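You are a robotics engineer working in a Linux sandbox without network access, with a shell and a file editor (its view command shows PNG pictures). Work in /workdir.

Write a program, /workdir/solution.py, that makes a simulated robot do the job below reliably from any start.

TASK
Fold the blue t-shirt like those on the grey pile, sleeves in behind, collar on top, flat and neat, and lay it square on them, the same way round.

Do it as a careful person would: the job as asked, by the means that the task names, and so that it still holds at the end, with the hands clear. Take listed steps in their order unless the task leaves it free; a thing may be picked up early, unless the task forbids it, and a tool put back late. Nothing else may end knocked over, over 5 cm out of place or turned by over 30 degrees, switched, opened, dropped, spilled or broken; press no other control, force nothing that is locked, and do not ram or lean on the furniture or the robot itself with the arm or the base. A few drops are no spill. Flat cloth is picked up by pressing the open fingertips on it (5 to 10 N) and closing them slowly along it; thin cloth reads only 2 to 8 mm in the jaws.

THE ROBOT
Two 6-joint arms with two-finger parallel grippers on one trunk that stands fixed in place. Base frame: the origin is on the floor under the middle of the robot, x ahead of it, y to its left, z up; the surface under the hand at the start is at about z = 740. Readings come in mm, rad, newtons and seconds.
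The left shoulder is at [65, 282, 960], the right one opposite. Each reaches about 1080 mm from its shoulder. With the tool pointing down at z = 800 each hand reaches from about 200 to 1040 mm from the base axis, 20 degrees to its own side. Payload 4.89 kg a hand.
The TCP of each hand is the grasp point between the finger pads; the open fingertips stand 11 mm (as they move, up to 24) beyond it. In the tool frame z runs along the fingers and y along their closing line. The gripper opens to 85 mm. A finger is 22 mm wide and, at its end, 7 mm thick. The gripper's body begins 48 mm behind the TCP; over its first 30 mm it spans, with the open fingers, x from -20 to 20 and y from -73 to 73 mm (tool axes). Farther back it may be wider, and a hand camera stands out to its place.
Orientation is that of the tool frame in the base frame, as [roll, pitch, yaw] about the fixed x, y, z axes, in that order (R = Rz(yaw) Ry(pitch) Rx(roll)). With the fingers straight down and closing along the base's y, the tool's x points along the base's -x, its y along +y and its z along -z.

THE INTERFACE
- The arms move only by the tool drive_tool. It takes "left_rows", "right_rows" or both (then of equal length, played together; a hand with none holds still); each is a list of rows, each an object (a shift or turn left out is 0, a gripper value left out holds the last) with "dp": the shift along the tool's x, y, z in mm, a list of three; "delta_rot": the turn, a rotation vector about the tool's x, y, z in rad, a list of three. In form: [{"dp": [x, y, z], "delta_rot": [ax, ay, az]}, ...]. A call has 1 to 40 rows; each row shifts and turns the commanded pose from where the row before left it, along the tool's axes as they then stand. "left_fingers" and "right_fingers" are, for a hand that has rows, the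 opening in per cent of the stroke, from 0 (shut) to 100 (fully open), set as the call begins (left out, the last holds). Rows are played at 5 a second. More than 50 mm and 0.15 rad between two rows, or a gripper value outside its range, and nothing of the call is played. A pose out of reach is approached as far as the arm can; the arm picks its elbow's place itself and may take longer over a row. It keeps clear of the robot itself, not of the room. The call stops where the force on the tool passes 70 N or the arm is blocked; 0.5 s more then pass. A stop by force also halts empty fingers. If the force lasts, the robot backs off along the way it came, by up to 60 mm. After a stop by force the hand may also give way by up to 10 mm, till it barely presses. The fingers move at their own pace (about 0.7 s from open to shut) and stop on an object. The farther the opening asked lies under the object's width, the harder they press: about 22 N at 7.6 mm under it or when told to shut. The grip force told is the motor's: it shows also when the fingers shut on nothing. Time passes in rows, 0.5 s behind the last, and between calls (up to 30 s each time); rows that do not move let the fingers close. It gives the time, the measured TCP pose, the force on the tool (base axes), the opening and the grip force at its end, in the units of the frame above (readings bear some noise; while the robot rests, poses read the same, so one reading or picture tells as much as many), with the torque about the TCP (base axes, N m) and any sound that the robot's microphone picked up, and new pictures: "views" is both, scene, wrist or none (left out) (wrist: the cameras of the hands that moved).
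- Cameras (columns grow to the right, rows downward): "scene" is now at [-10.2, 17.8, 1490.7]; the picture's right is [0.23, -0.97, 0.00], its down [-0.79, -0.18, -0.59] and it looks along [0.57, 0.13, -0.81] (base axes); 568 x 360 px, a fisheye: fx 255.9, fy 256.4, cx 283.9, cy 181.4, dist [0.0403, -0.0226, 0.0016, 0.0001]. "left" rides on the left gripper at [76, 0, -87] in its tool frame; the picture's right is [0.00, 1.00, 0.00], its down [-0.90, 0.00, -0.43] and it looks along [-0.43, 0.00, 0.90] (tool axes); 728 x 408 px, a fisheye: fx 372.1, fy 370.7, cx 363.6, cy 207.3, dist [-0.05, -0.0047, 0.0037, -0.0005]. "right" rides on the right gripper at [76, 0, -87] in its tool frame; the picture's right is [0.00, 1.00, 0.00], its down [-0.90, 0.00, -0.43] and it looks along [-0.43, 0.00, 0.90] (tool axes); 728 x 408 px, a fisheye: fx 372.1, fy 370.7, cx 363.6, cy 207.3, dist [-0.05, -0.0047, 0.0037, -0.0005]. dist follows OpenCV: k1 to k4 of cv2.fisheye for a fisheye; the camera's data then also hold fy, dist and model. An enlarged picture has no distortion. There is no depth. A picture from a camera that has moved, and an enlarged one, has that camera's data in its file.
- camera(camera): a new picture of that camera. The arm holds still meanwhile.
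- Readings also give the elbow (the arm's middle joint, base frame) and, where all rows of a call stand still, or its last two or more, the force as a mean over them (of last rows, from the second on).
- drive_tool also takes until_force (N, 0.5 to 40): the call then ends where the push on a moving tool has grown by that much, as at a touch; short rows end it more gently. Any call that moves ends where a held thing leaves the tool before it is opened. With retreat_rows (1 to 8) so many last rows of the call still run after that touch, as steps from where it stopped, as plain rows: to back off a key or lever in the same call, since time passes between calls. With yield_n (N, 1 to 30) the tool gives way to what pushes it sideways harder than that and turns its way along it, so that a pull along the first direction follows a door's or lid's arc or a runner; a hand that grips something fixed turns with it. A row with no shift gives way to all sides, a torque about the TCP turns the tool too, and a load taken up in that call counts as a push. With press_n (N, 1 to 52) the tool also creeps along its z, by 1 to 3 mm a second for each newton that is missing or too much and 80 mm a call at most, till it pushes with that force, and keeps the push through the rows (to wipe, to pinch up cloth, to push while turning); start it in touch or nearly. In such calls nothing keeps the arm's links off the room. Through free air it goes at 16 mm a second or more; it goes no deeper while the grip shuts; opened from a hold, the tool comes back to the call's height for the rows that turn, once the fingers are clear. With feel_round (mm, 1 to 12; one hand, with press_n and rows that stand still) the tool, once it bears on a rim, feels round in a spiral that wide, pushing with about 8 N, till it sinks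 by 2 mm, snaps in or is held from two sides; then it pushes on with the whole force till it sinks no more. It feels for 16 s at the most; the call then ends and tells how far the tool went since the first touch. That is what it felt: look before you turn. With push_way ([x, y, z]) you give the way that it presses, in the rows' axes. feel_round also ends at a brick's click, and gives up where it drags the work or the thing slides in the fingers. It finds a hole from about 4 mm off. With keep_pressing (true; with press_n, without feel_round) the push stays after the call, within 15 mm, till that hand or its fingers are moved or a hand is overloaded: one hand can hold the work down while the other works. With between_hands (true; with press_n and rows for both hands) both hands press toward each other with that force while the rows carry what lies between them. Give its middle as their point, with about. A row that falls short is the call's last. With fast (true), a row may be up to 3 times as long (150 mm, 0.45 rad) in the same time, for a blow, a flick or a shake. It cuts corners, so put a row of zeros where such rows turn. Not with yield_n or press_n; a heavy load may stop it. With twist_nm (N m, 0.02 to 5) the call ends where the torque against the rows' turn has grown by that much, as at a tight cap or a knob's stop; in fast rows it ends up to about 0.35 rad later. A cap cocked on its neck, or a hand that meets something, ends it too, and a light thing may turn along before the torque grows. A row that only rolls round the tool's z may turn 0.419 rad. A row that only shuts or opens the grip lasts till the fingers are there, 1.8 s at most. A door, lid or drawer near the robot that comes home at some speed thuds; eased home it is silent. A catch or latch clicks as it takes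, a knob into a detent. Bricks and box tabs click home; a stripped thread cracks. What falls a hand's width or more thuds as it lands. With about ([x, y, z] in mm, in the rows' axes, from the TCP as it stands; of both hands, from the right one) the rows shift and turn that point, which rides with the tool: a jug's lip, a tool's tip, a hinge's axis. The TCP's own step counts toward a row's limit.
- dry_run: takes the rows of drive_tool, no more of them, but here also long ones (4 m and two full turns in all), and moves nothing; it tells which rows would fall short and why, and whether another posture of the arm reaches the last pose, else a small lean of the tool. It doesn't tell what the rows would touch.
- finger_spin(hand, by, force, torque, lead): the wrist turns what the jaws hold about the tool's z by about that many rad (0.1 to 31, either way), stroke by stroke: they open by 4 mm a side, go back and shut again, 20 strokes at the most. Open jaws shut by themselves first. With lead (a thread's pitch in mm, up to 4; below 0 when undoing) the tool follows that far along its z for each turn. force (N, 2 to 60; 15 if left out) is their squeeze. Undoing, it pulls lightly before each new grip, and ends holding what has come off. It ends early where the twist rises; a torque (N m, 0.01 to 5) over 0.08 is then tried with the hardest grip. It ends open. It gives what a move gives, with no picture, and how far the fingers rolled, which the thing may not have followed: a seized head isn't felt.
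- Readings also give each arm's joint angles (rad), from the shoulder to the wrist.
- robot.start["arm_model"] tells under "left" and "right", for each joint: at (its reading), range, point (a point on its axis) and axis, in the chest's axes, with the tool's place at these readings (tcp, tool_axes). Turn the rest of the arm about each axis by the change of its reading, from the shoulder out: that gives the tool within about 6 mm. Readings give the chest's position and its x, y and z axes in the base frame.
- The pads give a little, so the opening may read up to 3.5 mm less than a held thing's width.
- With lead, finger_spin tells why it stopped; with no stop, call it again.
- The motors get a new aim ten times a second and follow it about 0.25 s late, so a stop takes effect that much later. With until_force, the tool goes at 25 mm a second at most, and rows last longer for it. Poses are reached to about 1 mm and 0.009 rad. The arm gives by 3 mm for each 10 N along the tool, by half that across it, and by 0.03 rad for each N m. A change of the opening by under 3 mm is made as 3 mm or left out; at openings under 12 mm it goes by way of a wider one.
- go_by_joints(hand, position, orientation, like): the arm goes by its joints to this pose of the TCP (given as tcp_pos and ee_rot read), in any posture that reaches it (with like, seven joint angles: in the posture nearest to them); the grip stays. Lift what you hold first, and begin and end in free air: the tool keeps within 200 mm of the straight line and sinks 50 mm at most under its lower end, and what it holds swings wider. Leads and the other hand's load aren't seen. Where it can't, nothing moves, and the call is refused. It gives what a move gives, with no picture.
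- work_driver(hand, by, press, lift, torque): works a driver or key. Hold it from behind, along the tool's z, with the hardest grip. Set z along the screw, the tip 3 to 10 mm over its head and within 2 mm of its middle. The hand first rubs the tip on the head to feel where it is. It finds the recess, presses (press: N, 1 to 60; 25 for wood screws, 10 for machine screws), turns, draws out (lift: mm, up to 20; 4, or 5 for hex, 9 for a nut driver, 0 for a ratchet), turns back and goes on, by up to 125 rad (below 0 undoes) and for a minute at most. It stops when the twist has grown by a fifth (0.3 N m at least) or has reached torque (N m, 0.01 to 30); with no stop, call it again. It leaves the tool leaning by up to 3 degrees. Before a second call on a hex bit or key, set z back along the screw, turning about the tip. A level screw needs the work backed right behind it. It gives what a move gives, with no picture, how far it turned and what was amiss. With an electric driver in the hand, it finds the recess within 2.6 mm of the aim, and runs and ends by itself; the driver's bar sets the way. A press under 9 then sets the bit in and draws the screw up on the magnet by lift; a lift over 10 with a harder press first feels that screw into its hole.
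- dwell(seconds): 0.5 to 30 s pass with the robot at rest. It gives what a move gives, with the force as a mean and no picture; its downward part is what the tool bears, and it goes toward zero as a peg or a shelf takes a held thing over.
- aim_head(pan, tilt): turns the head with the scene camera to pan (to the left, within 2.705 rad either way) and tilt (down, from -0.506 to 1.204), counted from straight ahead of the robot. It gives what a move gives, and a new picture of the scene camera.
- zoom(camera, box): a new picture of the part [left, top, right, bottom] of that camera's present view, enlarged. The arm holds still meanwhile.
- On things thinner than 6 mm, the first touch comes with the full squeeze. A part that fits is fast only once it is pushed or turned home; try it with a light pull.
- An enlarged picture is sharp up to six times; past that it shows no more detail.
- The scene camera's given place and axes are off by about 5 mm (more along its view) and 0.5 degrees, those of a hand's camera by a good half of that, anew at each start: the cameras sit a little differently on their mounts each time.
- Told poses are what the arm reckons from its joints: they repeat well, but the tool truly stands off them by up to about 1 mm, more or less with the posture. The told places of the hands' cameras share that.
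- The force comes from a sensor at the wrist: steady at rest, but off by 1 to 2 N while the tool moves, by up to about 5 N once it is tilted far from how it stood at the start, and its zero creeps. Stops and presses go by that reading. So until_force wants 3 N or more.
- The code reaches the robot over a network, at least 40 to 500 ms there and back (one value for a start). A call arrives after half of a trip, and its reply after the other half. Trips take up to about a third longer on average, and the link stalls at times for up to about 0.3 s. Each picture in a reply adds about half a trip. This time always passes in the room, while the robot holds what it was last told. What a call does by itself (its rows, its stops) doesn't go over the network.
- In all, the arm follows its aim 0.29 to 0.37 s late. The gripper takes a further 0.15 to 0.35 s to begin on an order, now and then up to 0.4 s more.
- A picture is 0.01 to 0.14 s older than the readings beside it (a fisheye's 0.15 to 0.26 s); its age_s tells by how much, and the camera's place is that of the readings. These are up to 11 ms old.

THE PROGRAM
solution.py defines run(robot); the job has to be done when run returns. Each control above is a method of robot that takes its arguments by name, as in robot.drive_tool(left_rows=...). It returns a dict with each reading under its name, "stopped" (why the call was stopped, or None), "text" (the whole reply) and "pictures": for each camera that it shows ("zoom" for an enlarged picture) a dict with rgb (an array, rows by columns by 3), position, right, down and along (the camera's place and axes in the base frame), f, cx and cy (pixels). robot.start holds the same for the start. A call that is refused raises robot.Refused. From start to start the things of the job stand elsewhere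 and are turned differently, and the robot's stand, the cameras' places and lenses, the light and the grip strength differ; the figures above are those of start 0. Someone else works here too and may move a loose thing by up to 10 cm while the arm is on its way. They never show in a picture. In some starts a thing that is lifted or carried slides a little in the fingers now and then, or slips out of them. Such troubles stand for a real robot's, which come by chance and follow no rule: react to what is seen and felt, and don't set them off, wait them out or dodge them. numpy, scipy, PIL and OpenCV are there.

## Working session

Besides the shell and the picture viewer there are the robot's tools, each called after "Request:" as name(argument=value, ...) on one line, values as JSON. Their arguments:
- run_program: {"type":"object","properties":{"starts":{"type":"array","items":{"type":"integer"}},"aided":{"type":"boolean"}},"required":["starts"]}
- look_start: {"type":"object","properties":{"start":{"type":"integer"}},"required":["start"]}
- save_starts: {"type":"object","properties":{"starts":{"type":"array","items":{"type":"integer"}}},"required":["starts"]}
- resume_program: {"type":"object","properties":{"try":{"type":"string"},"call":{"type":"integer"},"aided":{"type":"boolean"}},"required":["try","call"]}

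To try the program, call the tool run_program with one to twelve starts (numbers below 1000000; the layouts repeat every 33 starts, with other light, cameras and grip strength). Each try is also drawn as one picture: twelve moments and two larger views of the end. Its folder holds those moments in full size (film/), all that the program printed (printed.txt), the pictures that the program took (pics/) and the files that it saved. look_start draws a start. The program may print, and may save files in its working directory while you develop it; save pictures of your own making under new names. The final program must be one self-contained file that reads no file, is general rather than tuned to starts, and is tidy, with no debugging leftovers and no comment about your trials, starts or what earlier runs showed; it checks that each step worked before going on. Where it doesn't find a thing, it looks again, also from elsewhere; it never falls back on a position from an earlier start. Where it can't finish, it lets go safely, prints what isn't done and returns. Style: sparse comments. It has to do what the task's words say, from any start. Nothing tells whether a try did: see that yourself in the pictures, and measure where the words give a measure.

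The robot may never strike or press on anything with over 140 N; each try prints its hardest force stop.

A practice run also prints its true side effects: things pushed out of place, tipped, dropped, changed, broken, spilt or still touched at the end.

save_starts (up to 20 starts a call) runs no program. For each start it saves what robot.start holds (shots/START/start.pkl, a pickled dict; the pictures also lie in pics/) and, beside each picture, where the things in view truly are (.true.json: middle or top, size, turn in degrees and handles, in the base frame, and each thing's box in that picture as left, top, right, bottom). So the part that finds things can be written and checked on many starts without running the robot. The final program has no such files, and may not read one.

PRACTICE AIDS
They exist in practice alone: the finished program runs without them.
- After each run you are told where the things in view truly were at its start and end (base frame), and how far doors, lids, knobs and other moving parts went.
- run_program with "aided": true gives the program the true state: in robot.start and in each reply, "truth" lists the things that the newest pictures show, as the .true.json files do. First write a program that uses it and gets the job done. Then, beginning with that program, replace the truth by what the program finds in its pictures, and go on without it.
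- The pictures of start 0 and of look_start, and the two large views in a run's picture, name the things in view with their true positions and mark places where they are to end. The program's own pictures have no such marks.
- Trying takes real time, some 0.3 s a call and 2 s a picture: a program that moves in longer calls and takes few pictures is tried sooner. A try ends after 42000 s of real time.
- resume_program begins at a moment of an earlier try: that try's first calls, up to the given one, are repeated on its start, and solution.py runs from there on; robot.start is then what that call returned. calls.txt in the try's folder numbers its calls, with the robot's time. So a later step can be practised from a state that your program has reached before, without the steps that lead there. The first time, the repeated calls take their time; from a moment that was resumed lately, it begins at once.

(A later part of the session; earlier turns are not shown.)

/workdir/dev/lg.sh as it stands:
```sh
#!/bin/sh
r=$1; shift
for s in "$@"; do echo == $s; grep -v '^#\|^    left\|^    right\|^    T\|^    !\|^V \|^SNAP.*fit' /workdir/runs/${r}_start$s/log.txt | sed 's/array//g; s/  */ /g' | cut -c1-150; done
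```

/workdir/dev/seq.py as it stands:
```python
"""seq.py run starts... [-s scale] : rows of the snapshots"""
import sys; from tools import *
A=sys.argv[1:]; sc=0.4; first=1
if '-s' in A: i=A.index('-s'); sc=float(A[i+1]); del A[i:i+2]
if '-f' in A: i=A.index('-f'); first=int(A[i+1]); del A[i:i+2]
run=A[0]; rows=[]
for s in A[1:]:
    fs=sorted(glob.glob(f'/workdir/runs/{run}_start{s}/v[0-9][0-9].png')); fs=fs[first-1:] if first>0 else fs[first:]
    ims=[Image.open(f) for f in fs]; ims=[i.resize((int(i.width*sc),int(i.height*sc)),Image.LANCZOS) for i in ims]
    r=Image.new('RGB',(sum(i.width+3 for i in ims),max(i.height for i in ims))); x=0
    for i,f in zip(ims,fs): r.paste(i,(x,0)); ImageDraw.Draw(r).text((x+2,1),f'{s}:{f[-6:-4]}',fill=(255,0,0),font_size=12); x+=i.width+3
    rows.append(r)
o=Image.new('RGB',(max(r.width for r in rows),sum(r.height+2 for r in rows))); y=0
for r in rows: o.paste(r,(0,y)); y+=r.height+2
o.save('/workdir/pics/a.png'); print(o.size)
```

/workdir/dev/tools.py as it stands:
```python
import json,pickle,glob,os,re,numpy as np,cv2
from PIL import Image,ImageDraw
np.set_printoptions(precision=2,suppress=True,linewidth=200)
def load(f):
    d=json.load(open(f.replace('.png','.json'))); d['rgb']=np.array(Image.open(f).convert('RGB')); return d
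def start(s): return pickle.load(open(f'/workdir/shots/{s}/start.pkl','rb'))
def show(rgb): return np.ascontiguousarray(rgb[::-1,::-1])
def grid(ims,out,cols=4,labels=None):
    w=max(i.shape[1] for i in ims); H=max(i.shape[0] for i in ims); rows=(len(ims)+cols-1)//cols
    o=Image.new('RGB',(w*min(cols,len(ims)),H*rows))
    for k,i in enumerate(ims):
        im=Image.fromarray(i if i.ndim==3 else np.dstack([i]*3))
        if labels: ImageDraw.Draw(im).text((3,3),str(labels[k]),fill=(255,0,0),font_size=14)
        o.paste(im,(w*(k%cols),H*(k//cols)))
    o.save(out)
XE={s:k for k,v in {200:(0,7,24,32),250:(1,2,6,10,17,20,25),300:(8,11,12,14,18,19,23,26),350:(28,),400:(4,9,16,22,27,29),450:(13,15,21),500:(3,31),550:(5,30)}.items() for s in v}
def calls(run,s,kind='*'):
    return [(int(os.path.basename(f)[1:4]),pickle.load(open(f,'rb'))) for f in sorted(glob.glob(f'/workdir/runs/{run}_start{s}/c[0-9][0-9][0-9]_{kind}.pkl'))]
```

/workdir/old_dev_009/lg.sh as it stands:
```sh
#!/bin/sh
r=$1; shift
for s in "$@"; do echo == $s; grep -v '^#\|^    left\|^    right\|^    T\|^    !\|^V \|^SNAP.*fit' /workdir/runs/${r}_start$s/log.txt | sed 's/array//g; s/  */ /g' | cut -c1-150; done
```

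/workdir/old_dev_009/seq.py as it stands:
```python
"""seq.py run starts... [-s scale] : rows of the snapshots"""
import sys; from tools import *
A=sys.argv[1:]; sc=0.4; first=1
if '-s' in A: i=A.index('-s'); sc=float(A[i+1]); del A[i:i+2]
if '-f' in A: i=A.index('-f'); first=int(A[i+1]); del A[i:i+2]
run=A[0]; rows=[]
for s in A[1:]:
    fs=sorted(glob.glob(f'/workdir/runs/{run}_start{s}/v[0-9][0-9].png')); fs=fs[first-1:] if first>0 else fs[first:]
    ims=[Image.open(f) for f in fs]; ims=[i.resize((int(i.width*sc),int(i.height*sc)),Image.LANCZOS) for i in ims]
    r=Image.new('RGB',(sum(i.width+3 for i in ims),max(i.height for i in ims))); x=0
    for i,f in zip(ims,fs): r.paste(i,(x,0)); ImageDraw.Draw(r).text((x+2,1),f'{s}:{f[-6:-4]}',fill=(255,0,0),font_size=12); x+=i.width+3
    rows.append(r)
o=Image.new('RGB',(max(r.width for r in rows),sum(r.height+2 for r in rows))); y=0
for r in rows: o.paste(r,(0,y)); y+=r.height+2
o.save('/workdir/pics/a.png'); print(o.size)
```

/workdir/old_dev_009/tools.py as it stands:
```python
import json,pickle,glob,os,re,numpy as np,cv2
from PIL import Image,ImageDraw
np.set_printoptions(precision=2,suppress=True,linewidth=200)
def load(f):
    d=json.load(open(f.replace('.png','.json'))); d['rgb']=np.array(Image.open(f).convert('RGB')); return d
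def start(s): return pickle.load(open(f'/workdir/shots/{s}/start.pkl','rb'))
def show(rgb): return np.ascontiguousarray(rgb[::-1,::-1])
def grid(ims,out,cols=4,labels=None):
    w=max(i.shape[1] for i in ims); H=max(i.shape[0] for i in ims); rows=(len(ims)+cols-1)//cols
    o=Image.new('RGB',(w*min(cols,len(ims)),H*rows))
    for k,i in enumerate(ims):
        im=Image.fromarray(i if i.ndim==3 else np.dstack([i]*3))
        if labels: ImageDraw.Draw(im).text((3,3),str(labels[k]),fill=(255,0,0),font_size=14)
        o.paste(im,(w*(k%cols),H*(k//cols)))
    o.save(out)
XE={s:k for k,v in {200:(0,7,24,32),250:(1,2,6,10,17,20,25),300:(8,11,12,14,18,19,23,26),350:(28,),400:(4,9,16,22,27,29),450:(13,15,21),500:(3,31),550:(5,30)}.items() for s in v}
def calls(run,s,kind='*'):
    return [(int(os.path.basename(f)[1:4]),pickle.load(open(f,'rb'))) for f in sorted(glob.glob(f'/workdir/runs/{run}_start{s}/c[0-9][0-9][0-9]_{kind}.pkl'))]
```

View /workdir/pics/b.png

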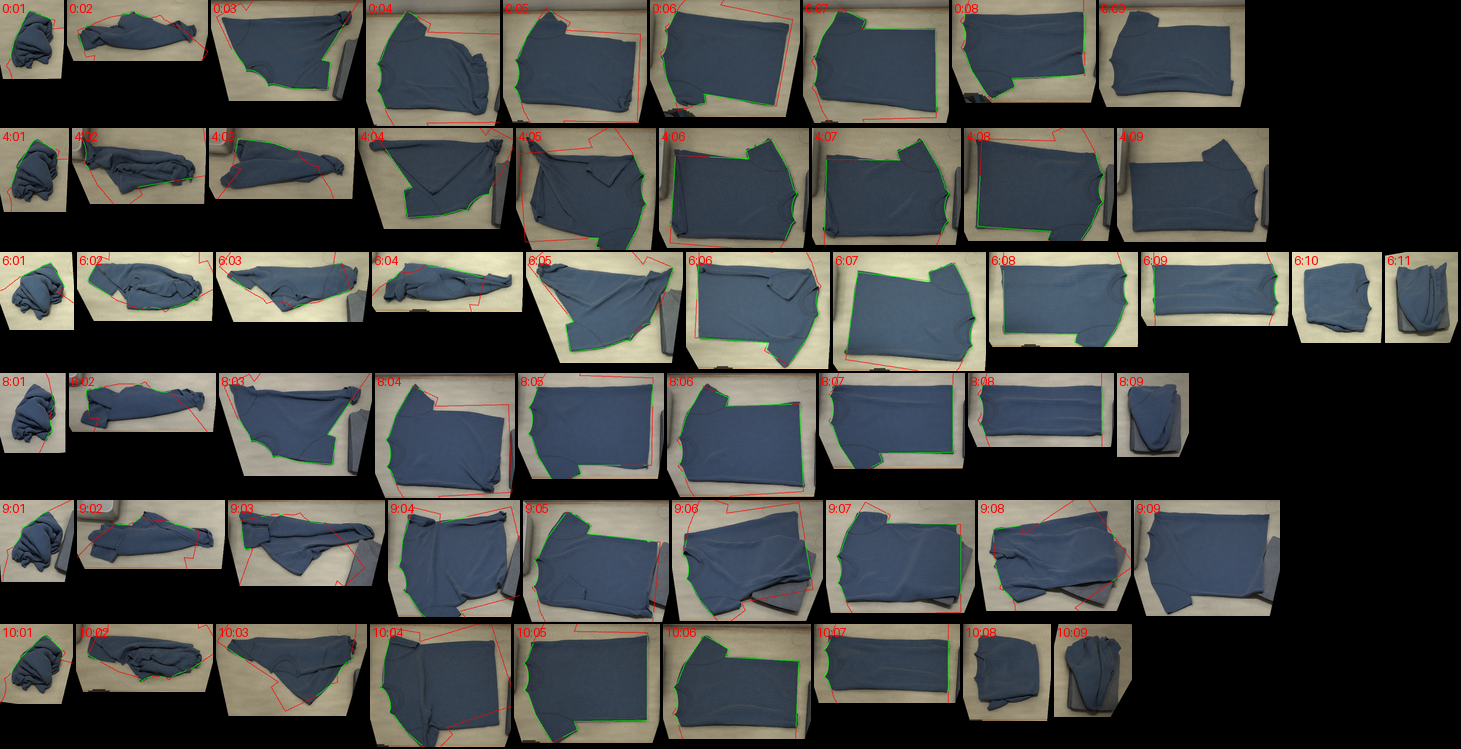

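View /workdir/pics/a.png

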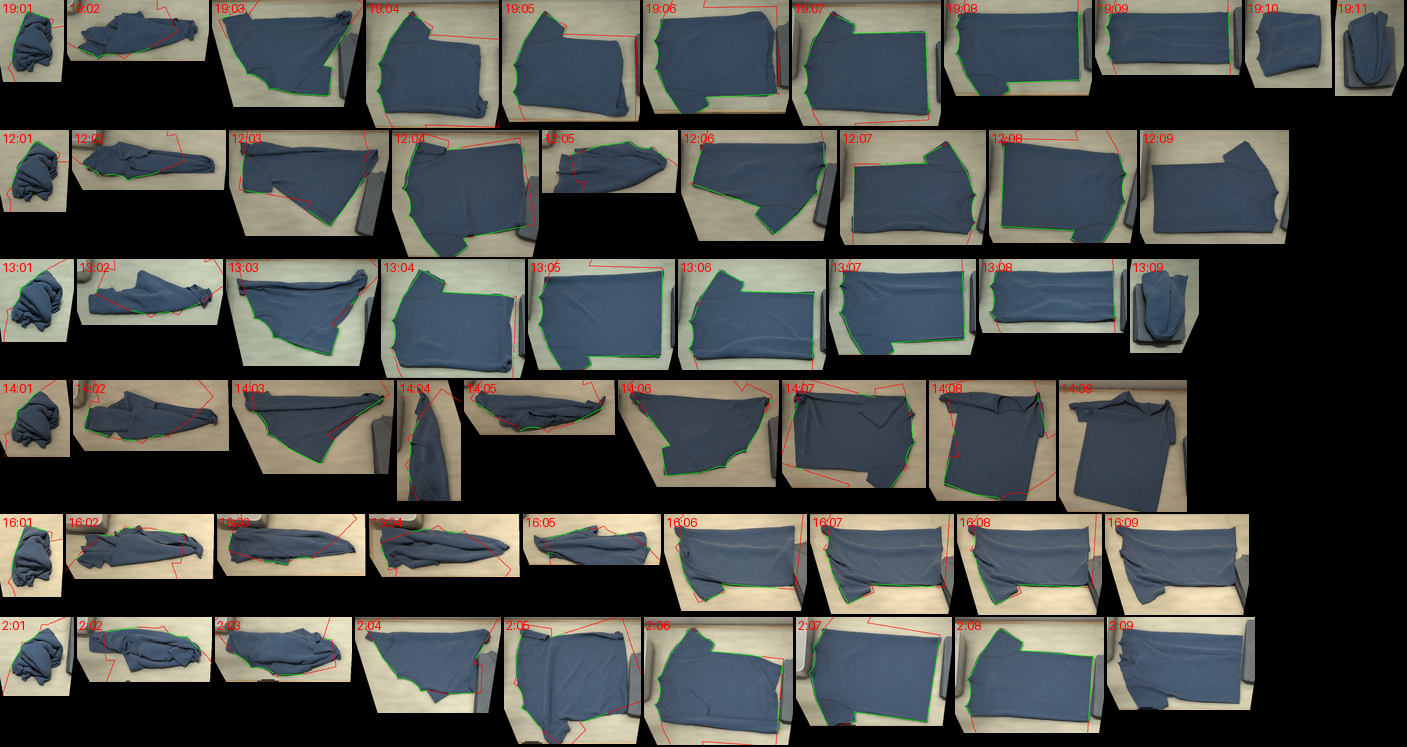

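```bash
cd /workdir/dev && sh lg.sh 010 0 6 8 19 | grep -v 'reg \|tip ' | cut -c1-130
```

```text
== 0
SNAP 1 look error [0. 0.]
TOPVIEW pile
 merit 0.2 area 52
SNAP 2 look error [0. 0.]
 merit 0.22 area 82
 lay 1 -16 [776. 362.81] [ 776. -407.19] back 526 lean 0.0 0.0 0.0 0.0 0.0 0.0 0.0 0.0
 lay 1 -16 [776. 362.81] [ 776. -407.19] back 526 lean 0.0 0.0 0.0 0.0 0.0 0.0 0.0 0.0
 span 715
 lay 1 -16 [776. 335.29] [ 776. -379.67] back 526 lean 0.0 0.0 0.0 0.0 0.0 0.0
SNAP 3 look error [0. 0.]
 merit 0.57 area 202
 seam 2.16
 widths 1 [243 294 339 338 264 203 152 98 46 0 0 0 0 0 0 0] False
 widths -1 [265 332 370 364 342 321 300 252 251 248 244 255 266 265 0 0] False
 side -1 flip False top left going -1.0 [[77.0, 185.0], [668.0, 212.0]]
 lay -1.0 15 [387.68 371.78] [ 325.32 -216.16] back 475 lean 0.8 0.4 1.0 0.4 0.0 0.0 0.0 0.0
 lay -1.0 15 [387.68 371.78] [ 325.32 -216.16] back 475 lean 0.8 0.5 1.0 0.4 0.0 0.0 0.0 0.0
 span 512
 lay -1.0 -13 [370. 293.46] [ 343. -217.84] back 505 lean 1.1 0.7 0.0 0.0 0.0 0.0
SNAP 4 look error [-0.86 2.72]
 merit 0.45 area 239
 seam 2.47
 widths 1 [271 322 360 360 331 296 225 221 218 211 197 182 135 135 101 0] False
 widths -1 [175 175 172 174 172 171 169 174 182 185 187 193 201 201 194 0] False
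 side -1 flip False top left going -1.0 [[67.0, 150.0], [668.0, 212.0]]
 lay -1.0 -11 [405. 378.2] [ 343. -222.57] back 470 lean 1.0 0.4 1.2 0.3 0.0 0.0 0.0 0.0
 lay -1.0 -11 [405. 378.2] [ 343. -222.57] back 470 lean 1.0 0.4 1.2 0.3 0.0 0.0 0.0 0.0
 span 580
 lay -1.0 -15 [390. 366.12] [ 328. -210.49] back 470 lean 0.9 0.3 0.0 0.0 0.0 0.0
SNAP 5 look error [-3.26 12.7 ]
 merit 0.4 area 261
 seam 2.07
 widths 1 [273 308 348 354 321 300 227 223 222 220 219 217 215 209 201 200] False
 widths -1 [160 161 160 160 160 163 166 169 173 177 180 184 187 189 186 176] False
 side 1 flip False top left going 1.0 [[76.0, 185.0], [668.0, 212.0]]
 lay 1.0 18 [778.18 351.28] [ 698.82 -235.66] back 488 lean 0.0 0.0 0.0 0.0 0.0 0.0 0.0 0.0
 lay 1.0 18 [778.18 351.28] [ 698.82 -235.66] back 488 lean 0.0 0.0 0.0 0.0 0.0 0.0 0.0 0.0
 span 617
 lay 1.0 23 [780.37 373.33] [ 696.63 -237.71] back 488 lean 0.0 0.0 0.0 0.0 0.0 0.0
SNAP 6 look error [ 7.6 14.78]
 merit 0.43 area 292
 seam 1.88
 widths 1 [170 171 172 174 177 178 181 183 185 190 195 199 204 210 216 216] False
 widths -1 [262 317 331 334 325 320 302 249 249 249 250 251 252 250 247 246] False
 side -1 flip False top left going -1.0 [[75.0, 185.0], [668.0, 212.0]]
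 lay -1.0 17 [387.76 383.03] [ 325.24 -207.41] back 475 lean 0.9 0.4 1.0 0.4 0.0 0.0 0.0 0.0
 lay -1.0 17 [387.76 383.03] [ 325.24 -207.41] back 475 lean 0.9 0.4 1.0 0.4 0.0 0.0 0.0 0.0
 span 625
 lay -1.0 31 [388.71 408.81] [ 324.29 -213.19] back 475 lean 0.9 0.4 0.0 0.0 0.0 0.0
SNAP 7 look error [ 4.55 16.82]
 merit 0.47 area 287
 seam 1.49
 widths 1 [256 324 345 343 337 324 305 252 250 249 249 249 248 248 248 249] True
 widths -1 [140 145 149 151 153 158 162 164 171 175 180 190 196 200 207 211] False
 side 1 flip False top left going 1.0 [[62.0, 143.0], [670.0, 143.0]]
 lay 1.0 -13 [683. 393.98] [ 683. -218.36] back 433 lean 0.0 0.0 0.0 0.0 0.0 0.0
 lay 1.0 -10 [683. 401.78] [ 683. -226.16] back 433 lean 0.0 0.0 0.0 0.0 0.0 0.0
SNAP 8 look error [6.52 8.63]
 merit 0.49 area 242
 seam 1.69
 widths 1 [111 109 106 103 104 102 99 98 99 100 101 101 102 104 107 109] False
 widths -1 [270 330 357 357 335 321 299 255 254 253 252 250 248 245 242 239] True
 side -1 flip False top left going -1.0 [[58.0, 143.0], [655.0, 143.0]]
 lay -1.0 -15 [397. 388.58] [ 397. -212.96] back 463 lean 0.9 0.9 0.0 0.0 0.0 0.0
 lay -1.0 -12 [397. 395.6] [ 397. -219.97] back 463 lean 0.9 0.9 0.0 0.0 0.0 0.0
SNAP 9 look error [1.26 8.31]
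END Hopeless('the shirt could not be spread flat')
== 6
SNAP 1 look error [0. 0.]
TOPVIEW pile
 merit 0.17 area 55
SNAP 2 look error [0. 0.]
 merit 0.28 area 116
 lay 1 -16 [780. 479.2] [ 780. -290.8] back 530 lean 0.0 0.0 0.0 0.0 0.0 0.0 0.0 0.0
 lay 1 -16 [780. 479.2] [ 780. -290.8] back 530 lean 0.0 0.0 0.0 0.0 0.0 0.0 0.0 0.0
 span 681
 lay 1 -16 [780. 434.9] [ 780. -246.51] back 530 lean 0.0 0.0 0.0 0.0 0.0 0.0
SNAP 3 look error [0. 0.]
 merit 0.19 area 111
SNAP 4 look error [0. 0.]
 merit 0.2 area 95
 lay 1 -16 [780. 479.2] [ 780. -290.8] back 530 lean 0.0 0.0 0.0 0.0 0.0 0.0 0.0 0.0
 lay 1 -16 [780. 479.2] [ 780. -290.8] back 530 lean 0.0 0.0 0.0 0.0 0.0 0.0 0.0 0.0
 span 755
 lay 1 -16 [780. 471.71] [ 780. -283.31] back 530 lean 0.0 0.0 0.0 0.0 0.0 0.0
SNAP 5 look error [0. 0.]
 merit 0.51 area 219
 seam 0.28
 widths 1 [277 333 367 367 345 321 296 241 236 234 232 223 235 241 236 225] False
 widths -1 [260 335 359 311 270 185 150 111 74 35 0 0 0 0 0 0] False
 side 1 flip True top right going 1.0 [[76.0, 185.0], [668.0, 212.0]]
 lay 1.0 -9 [809. 510.16] [782. -81.77] back 546 lean 0.0 0.0 0.0 0.0 0.0 0.0 0.0 0.0
 lay 1.0 -9 [809. 510.16] [782. -81.77] back 546 lean 0.0 0.0 0.0 0.0 0.0 0.0 0.0 0.0
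 span 596
 lay 1.0 -9 [809. 511.93] [782. -83.53] back 546 lean 0.0 0.0 0.0 0.0 0.0 0.0
SNAP 6 look error [-2.13 6.65]
 merit 0.45 area 282
 seam 0.92
 widths 1 [272 338 381 383 359 318 251 250 252 252 252 252 250 246 244 245] False
 widths -1 [168 163 162 162 164 164 164 165 166 166 166 164 161 164 168 169] False
 side 1 flip False top right going -1.0 [[81.0, 185.0], [668.0, 212.0]]
 lay -1.0 -7 [388. 497.67] [415. -89.27] back 505 lean 0.6 0.9 0.6 0.9 0.0 0.0 0.0 0.0
 lay -1.0 -7 [388. 497.67] [415. -89.27] back 505 lean 0.6 0.9 0.6 0.9 0.0 0.0 0.0 0.0
 span 621
 lay -1.0 -5 [365.21 563.62] [317.79 -55.23] back 565 lean 1.0 0.7 0.0 0.0 0.0 0.0
SNAP 7 look error [-2.04 6.58]
 merit 0.68 area 300
 seam 2.49
 widths 1 [170 170 172 175 177 178 180 181 183 186 189 193 196 203 208 209] False
 widths -1 [270 325 363 364 341 323 305 242 243 246 247 248 250 252 253 253] True
 side -1 flip False top right going 1.0 [[60.0, 143.0], [673.0, 143.0]]
 lay 1.0 -16 [695. 503.11] [ 695. -114.72] back 445 lean 0.0 0.0 0.0 0.0 0.0 0.0
 lay 1.0 -16 [695. 522.65] [695. -94.26] back 445 lean 0.0 0.0 0.0 0.0 0.0 0.0
SNAP 8 look error [-3.78 7.22]
 merit 0.58 area 264
 seam 2.49
 widths 1 [275 315 0 0 0 315 296 250 250 250 249 248 247 247 247 247] True
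 widths -1 [134 134 135 133 131 131 126 124 124 125 126 129 129 129 129 132] False
 tuck [426.51 -99.04] [419.93 515.19] ('right', 'left') 0
SNAP 9 look error [0.55 5.7 ]
 widths 1 [137 133 132 131 128 125 123 123 123 122 123 122 123 124 127 129] False
 widths -1 [145 146 146 146 146 145 143 142 142 142 143 146 147 148 151 151] False
PILE [ 512.58 -370.89] [1. 0.07] STRIP at call 94
 tuck [457.47 216.09] [676.98 220.78] ('left', 'right') 0
SNAP 10 look error [0.17 3.58]
PACKET [560.71 40.23] [ 0.04 -1. ] 362 366 20 at call 105
 carry 300 0.0 0.0 0.0 0.0 0.0 0.0 0.1
SNAP 11 look error [1.29 6.26]
PLACED [ 504.77 -354.75] [1. 0.02] 264.5506675479987 372.7340736763249 -9.334664647165852
TOPVIEW placed
== 8
SNAP 1 look error [0. 0.]
TOPVIEW pile
 merit 0.2 area 54
SNAP 2 look error [0. 0.]
 merit 0.19 area 99
 lay 1 -12 [790. 409.84] [ 790. -360.16] back 540 lean 0.0 0.0 0.0 0.0 0.0 0.0 0.0 0.0
 lay 1 -12 [790. 409.84] [ 790. -360.16] back 540 lean 0.0 0.0 0.0 0.0 0.0 0.0 0.0 0.0
 span 729
 lay 1 -16 [790. 399.14] [ 790. -329.46] back 540 lean 0.0 0.0 0.0 0.0 0.0 0.0
SNAP 3 look error [0. 0.]
 merit 0.59 area 205
 seam 2.28
 widths 1 [240 286 340 347 314 247 156 86 40 0 0 0 0 0 0 0] False
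 widths -1 [268 337 371 366 344 321 295 251 250 249 249 269 273 270 0 0] False
 side -1 flip False top left going -1.0 [[84.0, 185.0], [668.0, 212.0]]
 lay -1.0 -4 [400. 376.89] [ 373. -207.21] back 565 lean 0.9 0.8 1.0 0.8 0.0 0.0 0.0 0.0
 lay -1.0 -4 [400. 376.89] [ 373. -207.21] back 565 lean 0.9 0.8 1.0 0.8 0.0 0.0 0.0 0.0
 span 507
 lay -1.0 -12 [385. 328.18] [ 358. -178.5] back 595 lean 1.2 0.8 0.0 0.0 0.0 0.0
SNAP 4 look error [ 0.48 -2.06]
 merit 0.44 area 272
 seam 2.41
 widths 1 [271 328 375 376 339 298 225 224 220 219 215 210 203 193 183 176] False
 widths -1 [180 183 187 187 192 197 200 206 209 213 218 227 233 236 197 82] False
 side 1 flip False top left going 1.0 [[76.0, 185.0], [668.0, 212.0]]
 lay 1.0 -9 [802.76 370.93] [ 794.24 -221.25] back 548 lean 0.0 0.0 0.0 0.0 0.0 0.0 0.0 0.0
 lay 1.0 -9 [802.76 370.93] [ 794.24 -221.25] back 548 lean 0.0 0.0 0.0 0.0 0.0 0.0 0.0 0.0
 span 614
 lay 1.0 -4 [803.4 381.55] [ 793.6 -231.87] back 548 lean 0.0 0.0 0.0 0.0 0.0 0.0
SNAP 5 look error [5.29 1.29]
 merit 0.52 area 298
 seam 2.21
 widths 1 [182 181 182 183 185 186 187 187 188 191 193 194 194 199 204 208] False
 widths -1 [269 321 0 0 0 319 299 249 249 251 255 260 265 267 267 262] False
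 side -1 flip False top left going -1.0 [[72.0, 185.0], [668.0, 212.0]]
 lay -1.0 -6 [400. 392.62] [ 373. -202.94] back 565 lean 1.0 0.8 1.0 0.8 0.0 0.0 0.0 0.0
 lay -1.0 -6 [400. 392.62] [ 373. -202.94] back 565 lean 1.0 0.8 1.0 0.8 0.0 0.0 0.0 0.0
 span 616
 lay -1.0 -1 [400. 402.61] [ 373. -212.92] back 565 lean 1.0 0.8 0.0 0.0 0.0 0.0
SNAP 6 look error [5.7 2.08]
 merit 0.52 area 298
 seam 2.0
 widths 1 [267 329 375 379 357 328 307 251 250 249 249 248 248 249 254 258] True
 widths -1 [159 161 162 164 170 172 176 181 183 187 192 194 199 203 209 212] False
 side 1 flip False top left going 1.0 [[57.0, 143.0], [668.0, 143.0]]
 lay 1.0 -9 [743. 412.3] [ 743. -202.62] back 493 lean 0.0 0.0 0.0 0.0 0.0 0.0
 lay 1.0 -7 [743. 416.2] [ 743. -206.52] back 493 lean 0.0 0.0 0.0 0.0 0.0 0.0
SNAP 7 look error [ 8.11 -1.69]
 merit 0.52 area 259
 seam 1.96
 widths 1 [126 126 124 124 123 123 123 122 121 121 121 122 122 124 128 128] False
 widths -1 [262 319 329 0 0 329 306 249 249 249 249 249 248 250 250 252] True
 tuck [485.52 404.94] [ 483.45 -202.16] ('left', 'right') 0
SNAP 8 look error [ 4.83 -0.9 ]
 widths 1 [120 120 118 118 117 117 113 111 109 109 111 112 115 116 116 116] False
 widths -1 [156 155 154 152 151 153 155 155 157 157 160 160 162 162 160 158] False
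PILE [ 519.77 -415.17] [ 1. -0.02] STRIP at call 80
 carry 300 0.0 0.7 0.8 0.0 0.0 0.0 0.1
SNAP 9 look error [ 4.83 -0.9 ]
PLACED [ 524.49 -398.24] [1. 0.02] 229.76132706408202 374.5638767399599 7.982659409929624
TOPVIEW placed
== 19
SNAP 1 look error [0. 0.]
TOPVIEW pile
 merit 0.22 area 55
SNAP 2 look error [0. 0.]
 merit 0.18 area 102
 lay 1 5 [846. 417.24] [ 846. -352.76] back 560 lean 0.0 0.0 0.0 0.0 0.0 0.0 0.0 0.0
 lay 1 5 [846. 417.24] [ 846. -352.76] back 560 lean 0.0 0.0 0.0 0.0 0.0 0.0 0.0 0.0
 span 695
 lay 1 -1 [861. 399.81] [ 861. -295.33] back 560 lean 0.0 0.0 0.0 0.0 0.0 0.0
SNAP 3 look error [0. 0.]
 merit 0.64 area 224
 seam 2.43
 widths 1 [250 302 356 358 330 294 192 140 90 39 0 0 0 0 0 0] False
 widths -1 [278 340 370 365 342 321 299 249 249 253 249 250 248 238 228 0] False
 side -1 flip False top left going -1.0 [[79.0, 185.0], [668.0, 212.0]]
 lay -1.0 4 [400. 396.81] [ 373. -192.33] back 565 lean 0.9 0.8 0.9 0.8 0.0 0.0 0.0 0.0
 lay -1.0 4 [400. 396.81] [ 373. -192.33] back 565 lean 0.9 0.9 0.9 0.8 0.0 0.0 0.0 0.0
 span 518
 lay -1.0 -9 [400. 370.73] [ 373. -146.24] back 565 lean 0.9 0.8 0.0 0.0 0.0 0.0
SNAP 4 look error [ 4.49 -1.95]
 merit 0.47 area 243
 seam 2.2
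 widths 1 [269 329 374 376 343 307 224 219 216 216 215 213 207 203 0 0] False
 widths -1 [191 190 188 184 183 182 180 183 187 190 194 199 202 202 194 0] False
 side -1 flip False top left going -1.0 [[63.0, 150.0], [668.0, 212.0]]
 lay -1.0 -2 [405. 404.87] [ 343. -200.39] back 560 lean 0.8 0.6 0.9 0.6 0.0 0.0 0.0 0.0
 lay -1.0 -2 [405. 404.87] [ 343. -200.39] back 560 lean 0.8 0.6 0.9 0.6 0.0 0.0 0.0 0.0
 span 553
 lay -1.0 -14 [405. 387.32] [ 343. -162.84] back 560 lean 0.9 0.6 0.0 0.0 0.0 0.0
SNAP 5 look error [12.29 11.03]
 merit 0.46 area 250
 seam 2.01
 widths 1 [271 331 374 374 344 312 230 226 223 222 221 219 218 220 194 0] False
 widths -1 [144 148 151 152 155 158 164 170 173 176 183 192 198 199 199 191] False
 side 1 flip False top left going 1.0 [[74.0, 185.0], [668.0, 212.0]]
 lay 1.0 -3 [796. 409.34] [ 823. -184.86] back 560 lean 0.0 0.0 0.0 0.0 0.0 0.0 0.0 0.0
 lay 1.0 -3 [796. 409.34] [ 823. -184.86] back 560 lean 0.0 0.0 0.0 0.0 0.0 0.0 0.0 0.0
 span 532
 lay 1.0 -14 [796. 378.19] [ 823. -153.7] back 560 lean 0.0 0.0 0.0 0.0 0.0 0.0
SNAP 6 look error [16.78 11.43]
 merit 0.55 area 298
 seam 2.0
 widths 1 [194 194 194 194 195 196 197 198 199 201 204 211 220 220 220 188] False
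 widths -1 [269 331 0 0 332 324 301 245 244 245 248 249 253 254 254 248] False
 side -1 flip False top left going -1.0 [[72.0, 185.0], [668.0, 212.0]]
 lay -1.0 3 [400. 410.38] [ 373. -185.9] back 565 lean 0.9 0.8 0.9 0.8 0.0 0.0 0.0 0.0
 lay -1.0 3 [400. 410.38] [ 373. -185.9] back 565 lean 0.9 0.8 0.9 0.8 0.0 0.0 0.0 0.0
 span 623
 lay -1.0 19 [415. 423.2] [ 388. -198.71] back 565 lean 1.1 0.8 0.0 0.0 0.0 0.0
SNAP 7 look error [17.48 11.89]
 merit 0.67 area 302
 seam 2.0
 widths 1 [261 326 373 377 353 326 305 247 247 246 248 248 249 249 251 250] True
 widths -1 [162 165 168 172 175 178 181 187 192 193 196 199 205 208 211 212] False
 side 1 flip False top left going 1.0 [[57.0, 143.0], [669.0, 143.0]]
 lay 1.0 -2 [739. 420.32] [ 739. -195.83] back 489 lean 0.0 0.0 0.0 0.0 0.0 0.0
 lay 1.0 0 [739. 424.27] [ 739. -199.78] back 489 lean 0.0 0.0 0.0 0.0 0.0 0.0
SNAP 8 look error [11.64 8.18]
 merit 0.57 area 266
 seam 2.0
 widths 1 [144 142 138 136 135 134 133 132 132 131 131 131 132 133 136 138] False
 widths -1 [274 314 0 0 0 316 304 248 248 248 249 248 248 247 248 249] True
 tuck [470.66 414. ] [ 478.76 -202.76] ('left', 'right') 0
SNAP 9 look error [9.75 9.81]
 widths 1 [146 145 143 141 140 138 137 135 135 134 132 132 131 132 134 134] False
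 widths -1 [133 133 132 131 132 134 136 137 141 142 145 148 149 151 152 151] False
PILE [ 614.26 -383.29] [1. 0.03] STRIP at call 89
 tuck [732.79 106.87] [484.5 98.81] ('left', 'right') 0
SNAP 10 look error [5.73 8.67]
PACKET [597.58 270.41] [0.02 1. ] 312 352 13 at call 98
 carry 300 0.0 0.6 0.8 0.1 0.1 0.0 0.0
SNAP 11 look error [6.26 3.81]
PLACED [ 631.32 -382.46] [0.98 0.18] 211.65274836492796 390.62457837489615 11.804983599013894
TOPVIEW placed
```

```bash
cd /workdir/dev && rm -f ../pics/a.png; python3 seq.py 010 6 10 19 8 13 -s 0.8 -f -4
```

```text
(1151, 1219)
```

View /workdir/pics/a.png

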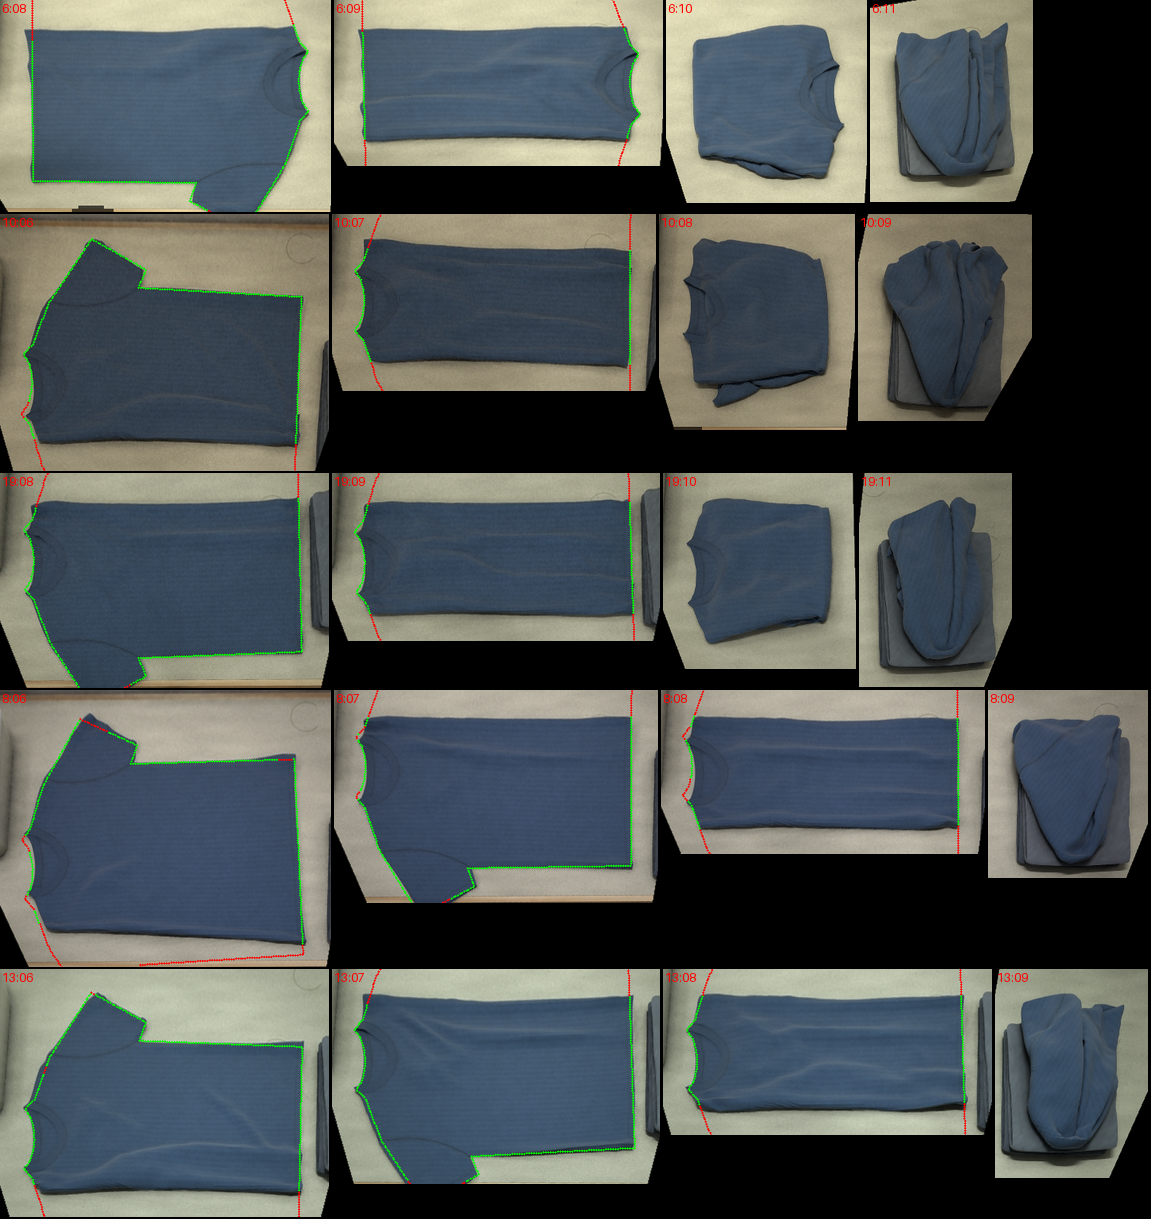

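```bash
cd /workdir/dev && for s in 6 10 19; do grep -n '^#' ../runs/010_start$s/log.txt | grep "views': 'scene'" | tail -7 | cut -c1-90; done; sed -n '/STRIP at/,/PACKET/p' ../runs/010_start6/log.txt | cut -c1-150 | grep -v '^    T'; ls ../runs/010_start6/ ../runs/010_start6/film | tr '\n' ' ' | cut -c1-1500
```

```text
390:#93 drive_tool {'left_rows': 9, 'right_rows': 9, 'views': 'scene', 'left_fingers': 37.
431:#102 drive_tool {'left_rows': 12, 'right_rows': 12, 'views': 'scene', 'fast': True} re
439:#104 drive_tool {'left_rows': 12, 'right_rows': 12, 'views': 'scene', 'left_fingers': 
469:#113 drive_tool {'right_rows': 13, 'views': 'scene'} real 43/3132 clock 238.3
472:#114 drive_tool {'right_rows': 15, 'views': 'scene', 'fast': True} real 44/3177 clock 
475:#115 drive_tool {'right_rows': 17, 'views': 'scene'} real 57/3233 clock 246.4
478:#116 drive_tool {'left_rows': 10, 'right_rows': 10, 'views': 'scene', 'right_fingers':
292:#69 drive_tool {'left_rows': 10, 'right_rows': 10, 'views': 'scene', 'left_fingers': 3
329:#77 drive_tool {'left_rows': 12, 'right_rows': 12, 'views': 'scene', 'fast': True} rea
337:#79 drive_tool {'left_rows': 10, 'right_rows': 10, 'views': 'scene', 'left_fingers': 3
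370:#89 drive_tool {'right_rows': 13, 'views': 'scene'} real 37/2899 clock 221.1
373:#90 drive_tool {'right_rows': 22, 'views': 'scene', 'fast': True} real 48/2947 clock 2
376:#91 drive_tool {'right_rows': 16, 'views': 'scene'} real 49/2996 clock 231.4
379:#92 drive_tool {'left_rows': 10, 'right_rows': 10, 'views': 'scene', 'right_fingers': 
386:#88 drive_tool {'left_rows': 9, 'right_rows': 9, 'views': 'scene', 'left_fingers': 37.
419:#95 drive_tool {'left_rows': 12, 'right_rows': 12, 'views': 'scene', 'fast': True} rea
427:#97 drive_tool {'left_rows': 10, 'right_rows': 10, 'views': 'scene', 'left_fingers': 3
457:#106 drive_tool {'right_rows': 12, 'views': 'scene', 'fast': True} real 35/3086 clock 
460:#107 drive_tool {'right_rows': 22, 'views': 'scene'} real 50/3136 clock 238.9
463:#108 drive_tool {'right_rows': 17, 'views': 'scene'} real 55/3190 clock 243.4
466:#109 drive_tool {'left_rows': 9, 'right_rows': 9, 'views': 'scene', 'right_fingers': 3
PILE [ 512.58 -370.89] [1.   0.07] STRIP at call 94
   tuck [457.47 216.09] [676.98 220.78] ('left', 'right') 0
#95 drive_tool {'left_rows': 7, 'right_rows': 7, 'views': 'wrist', 'left_fingers': 49.41, 'right_fingers': 49.41, 'fast': True} real 3/2728 clock 199.
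    left [456.0, 215.0, 976.0] F [0.2, 0.2, -0.3] w 42.2 g 0.0
    right [671.7, 218.7, 969.6] F [0.0, 1.0, 0.2] w 42.2 g 0.1
   reg [-0.44 -2.56] 97 1.0
   reg [-0.31 -1.68] 97 1.0
#96 drive_tool {'left_rows': 4, 'right_rows': 4, 'fast': True} real 8/2736 clock 200.8
    left [457.7, 212.7, 770.4] F [0.6, -0.4, 0.7] w 42.2 g 0.2
    right [677.1, 218.6, 770.4] F [0.0, 0.6, 0.4] w 42.2 g 0.0
#97 drive_tool {'left_rows': 3, 'right_rows': 3, 'press_n': 7.0} real 20/2755 clock 202.2
    left [456.4, 213.5, 767.7] F [1.5, 0.3, 2.3] w 42.2 g 0.1
    right [677.1, 219.6, 766.3] F [-1.0, -0.9, 6.7] w 42.5 g 0.6
#98 drive_tool {'left_rows': 3, 'right_rows': 3, 'press_n': 7.0} real 24/2779 clock 203.6
    left [457.2, 213.6, 766.6] F [0.2, 0.2, 5.1] w 42.2 g 0.8
    right [677.1, 219.6, 766.3] F [-1.0, -0.9, 6.8] w 42.5 g 0.9
#99 drive_tool {'left_rows': 4, 'right_rows': 4, 'press_n': 7.0, 'left_fingers': 0, 'right_fingers': 0} real 94/2873 clock 209.9
    left [457.7, 213.9, 768.1] F [0.2, 0.8, 7.6] w 3.0 g 19.4
    right [676.8, 219.9, 768.4] F [0.6, 1.7, 6.9] w 4.4 g 42.8
#100 drive_tool {'left_rows': 1, 'right_rows': 1} real 15/2889 clock 210.9
    left [456.7, 213.0, 772.0] F [0.4, 0.4, -0.8] w 3.0 g 18.8
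    right [676.7, 219.6, 770.1] F [-0.6, 1.2, 0.8] w 4.4 g 42.7
#101 drive_tool {'left_rows': 1, 'right_rows': 1, 'left_fingers': 0, 'right_fingers': 0} real 12/2901 clock 211.9
    left [457.4, 214.2, 775.5] F [-0.1, -0.2, -0.7] w 3.0 g 18.8
    right [676.7, 219.6, 770.3] F [-0.3, 1.1, 0.7] w 4.4 g 43.1
#102 drive_tool {'left_rows': 12, 'right_rows': 12, 'views': 'scene', 'fast': True} real 34/2935 clock 215.1
    left [460.3, -113.9, 1082.1] F [-0.1, 0.5, -1.1] w 3.0 g 19.5
    right [689.2, -108.4, 1081.7] F [-0.2, 1.6, -0.7] w 4.4 g 42.9
#103 drive_tool {'left_rows': 12, 'right_rows': 12} real 35/2970 clock 218.3
    left [454.1, 206.7, 775.5] F [0.4, -0.5, 1.6] w 3.0 g 19.4
    right [679.6, 215.2, 777.7] F [-0.9, 0.3, 2.2] w 4.4 g 42.6
#104 drive_tool {'left_rows': 12, 'right_rows': 12, 'views': 'scene', 'left_fingers': 37.65, 'right_fingers': 37.65, 'fast': True} real 21/2991 clock 
    left [418.5, 379.8, 1268.9] F [0.0, 0.0, -0.9] w 31.8 g 0.1
    right [380.7, -330.2, 1270.3] F [0.0, 0.8, 0.1] w 32.6 g 0.1
#105 zoom {'camera': 'scene', 'box': [232, 148, 371, 263]} real 1/2992 clock None
SNAP 10 look error [0.17 3.58]
PACKET [560.71  40.23] [ 0.04 -1.  ] 362 366 20 at call 105
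../runs/010_start6/: c002_aim_head.pkl c003_aim_head.pkl c004_zoom.pkl c005_drive_tool.pkl c006_drive_tool.pkl c013_drive_tool.pkl c014_zoom.pkl c015_drive_tool.pkl c025_drive_tool.pkl c026_zoom.pkl c027_drive_tool.pkl c034_drive_tool.pkl c035_zoom.pkl c036_drive_tool.pkl c046_drive_tool.pkl c047_zoom.pkl c048_zoom.pkl c049_drive_tool.pkl c058_drive_tool.pkl c059_zoom.pkl c060_zoom.pkl c061_drive_tool.pkl c071_drive_tool.pkl c072_zoom.pkl c073_zoom.pkl c074_drive_tool.pkl c082_drive_tool.pkl c083_zoom.pkl c084_zoom.pkl c085_drive_tool.pkl c091_drive_tool.pkl c093_drive_tool.pkl c094_zoom.pkl c095_drive_tool.pkl c102_drive_tool.pkl c104_drive_tool.pkl c105_zoom.pkl c106_drive_tool.pkl c113_drive_tool.pkl c114_drive_tool.pkl c115_drive_tool.pkl c116_drive_tool.pkl c117_zoom.pkl c118_drive_tool.pkl calls.txt film film.png log.txt pics printed.txt solution.py v01.pkl v01.png v02.pkl v02.png v03.pkl v03.png v04.pkl v04.png v05.pkl v05.png v06.pkl v06.png v07.pkl v07.png v08.pkl v08.png v09.pkl v09.png v10.pkl v10.png v11.pkl v11.png  ../runs/010_start6/film: 00_0s.png 01_17s.png 02_32s.png 03_59s.png 04_82s.png 05_101s.png 06_130s.png 07_157s.png 08_186s.png 09_215s.png 10_238s.png 11_252s.png 
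```

```bash
cd /workdir/dev && python3 - <<'E'
from tools import *
ims=[];L=[]
for s,ks in ((6,(102,113,115)),(10,(77,89,91)),(19,(95,106,108))):
    for k in ks:
        d=pickle.load(open(f'/workdir/runs/010_start{s}/c{k:03d}_drive_tool.pkl','rb')); im=d['pictures']['scene']['rgb'][60:320,150:500]
        ims.append(cv2.resize(im,None,fx=1.4,fy=1.4,interpolation=cv2.INTER_CUBIC)); L.append(f'{s}:{k}')
grid(ims,'/workdir/pics/a.png',3,L)
E
```

```text
(no output)
```

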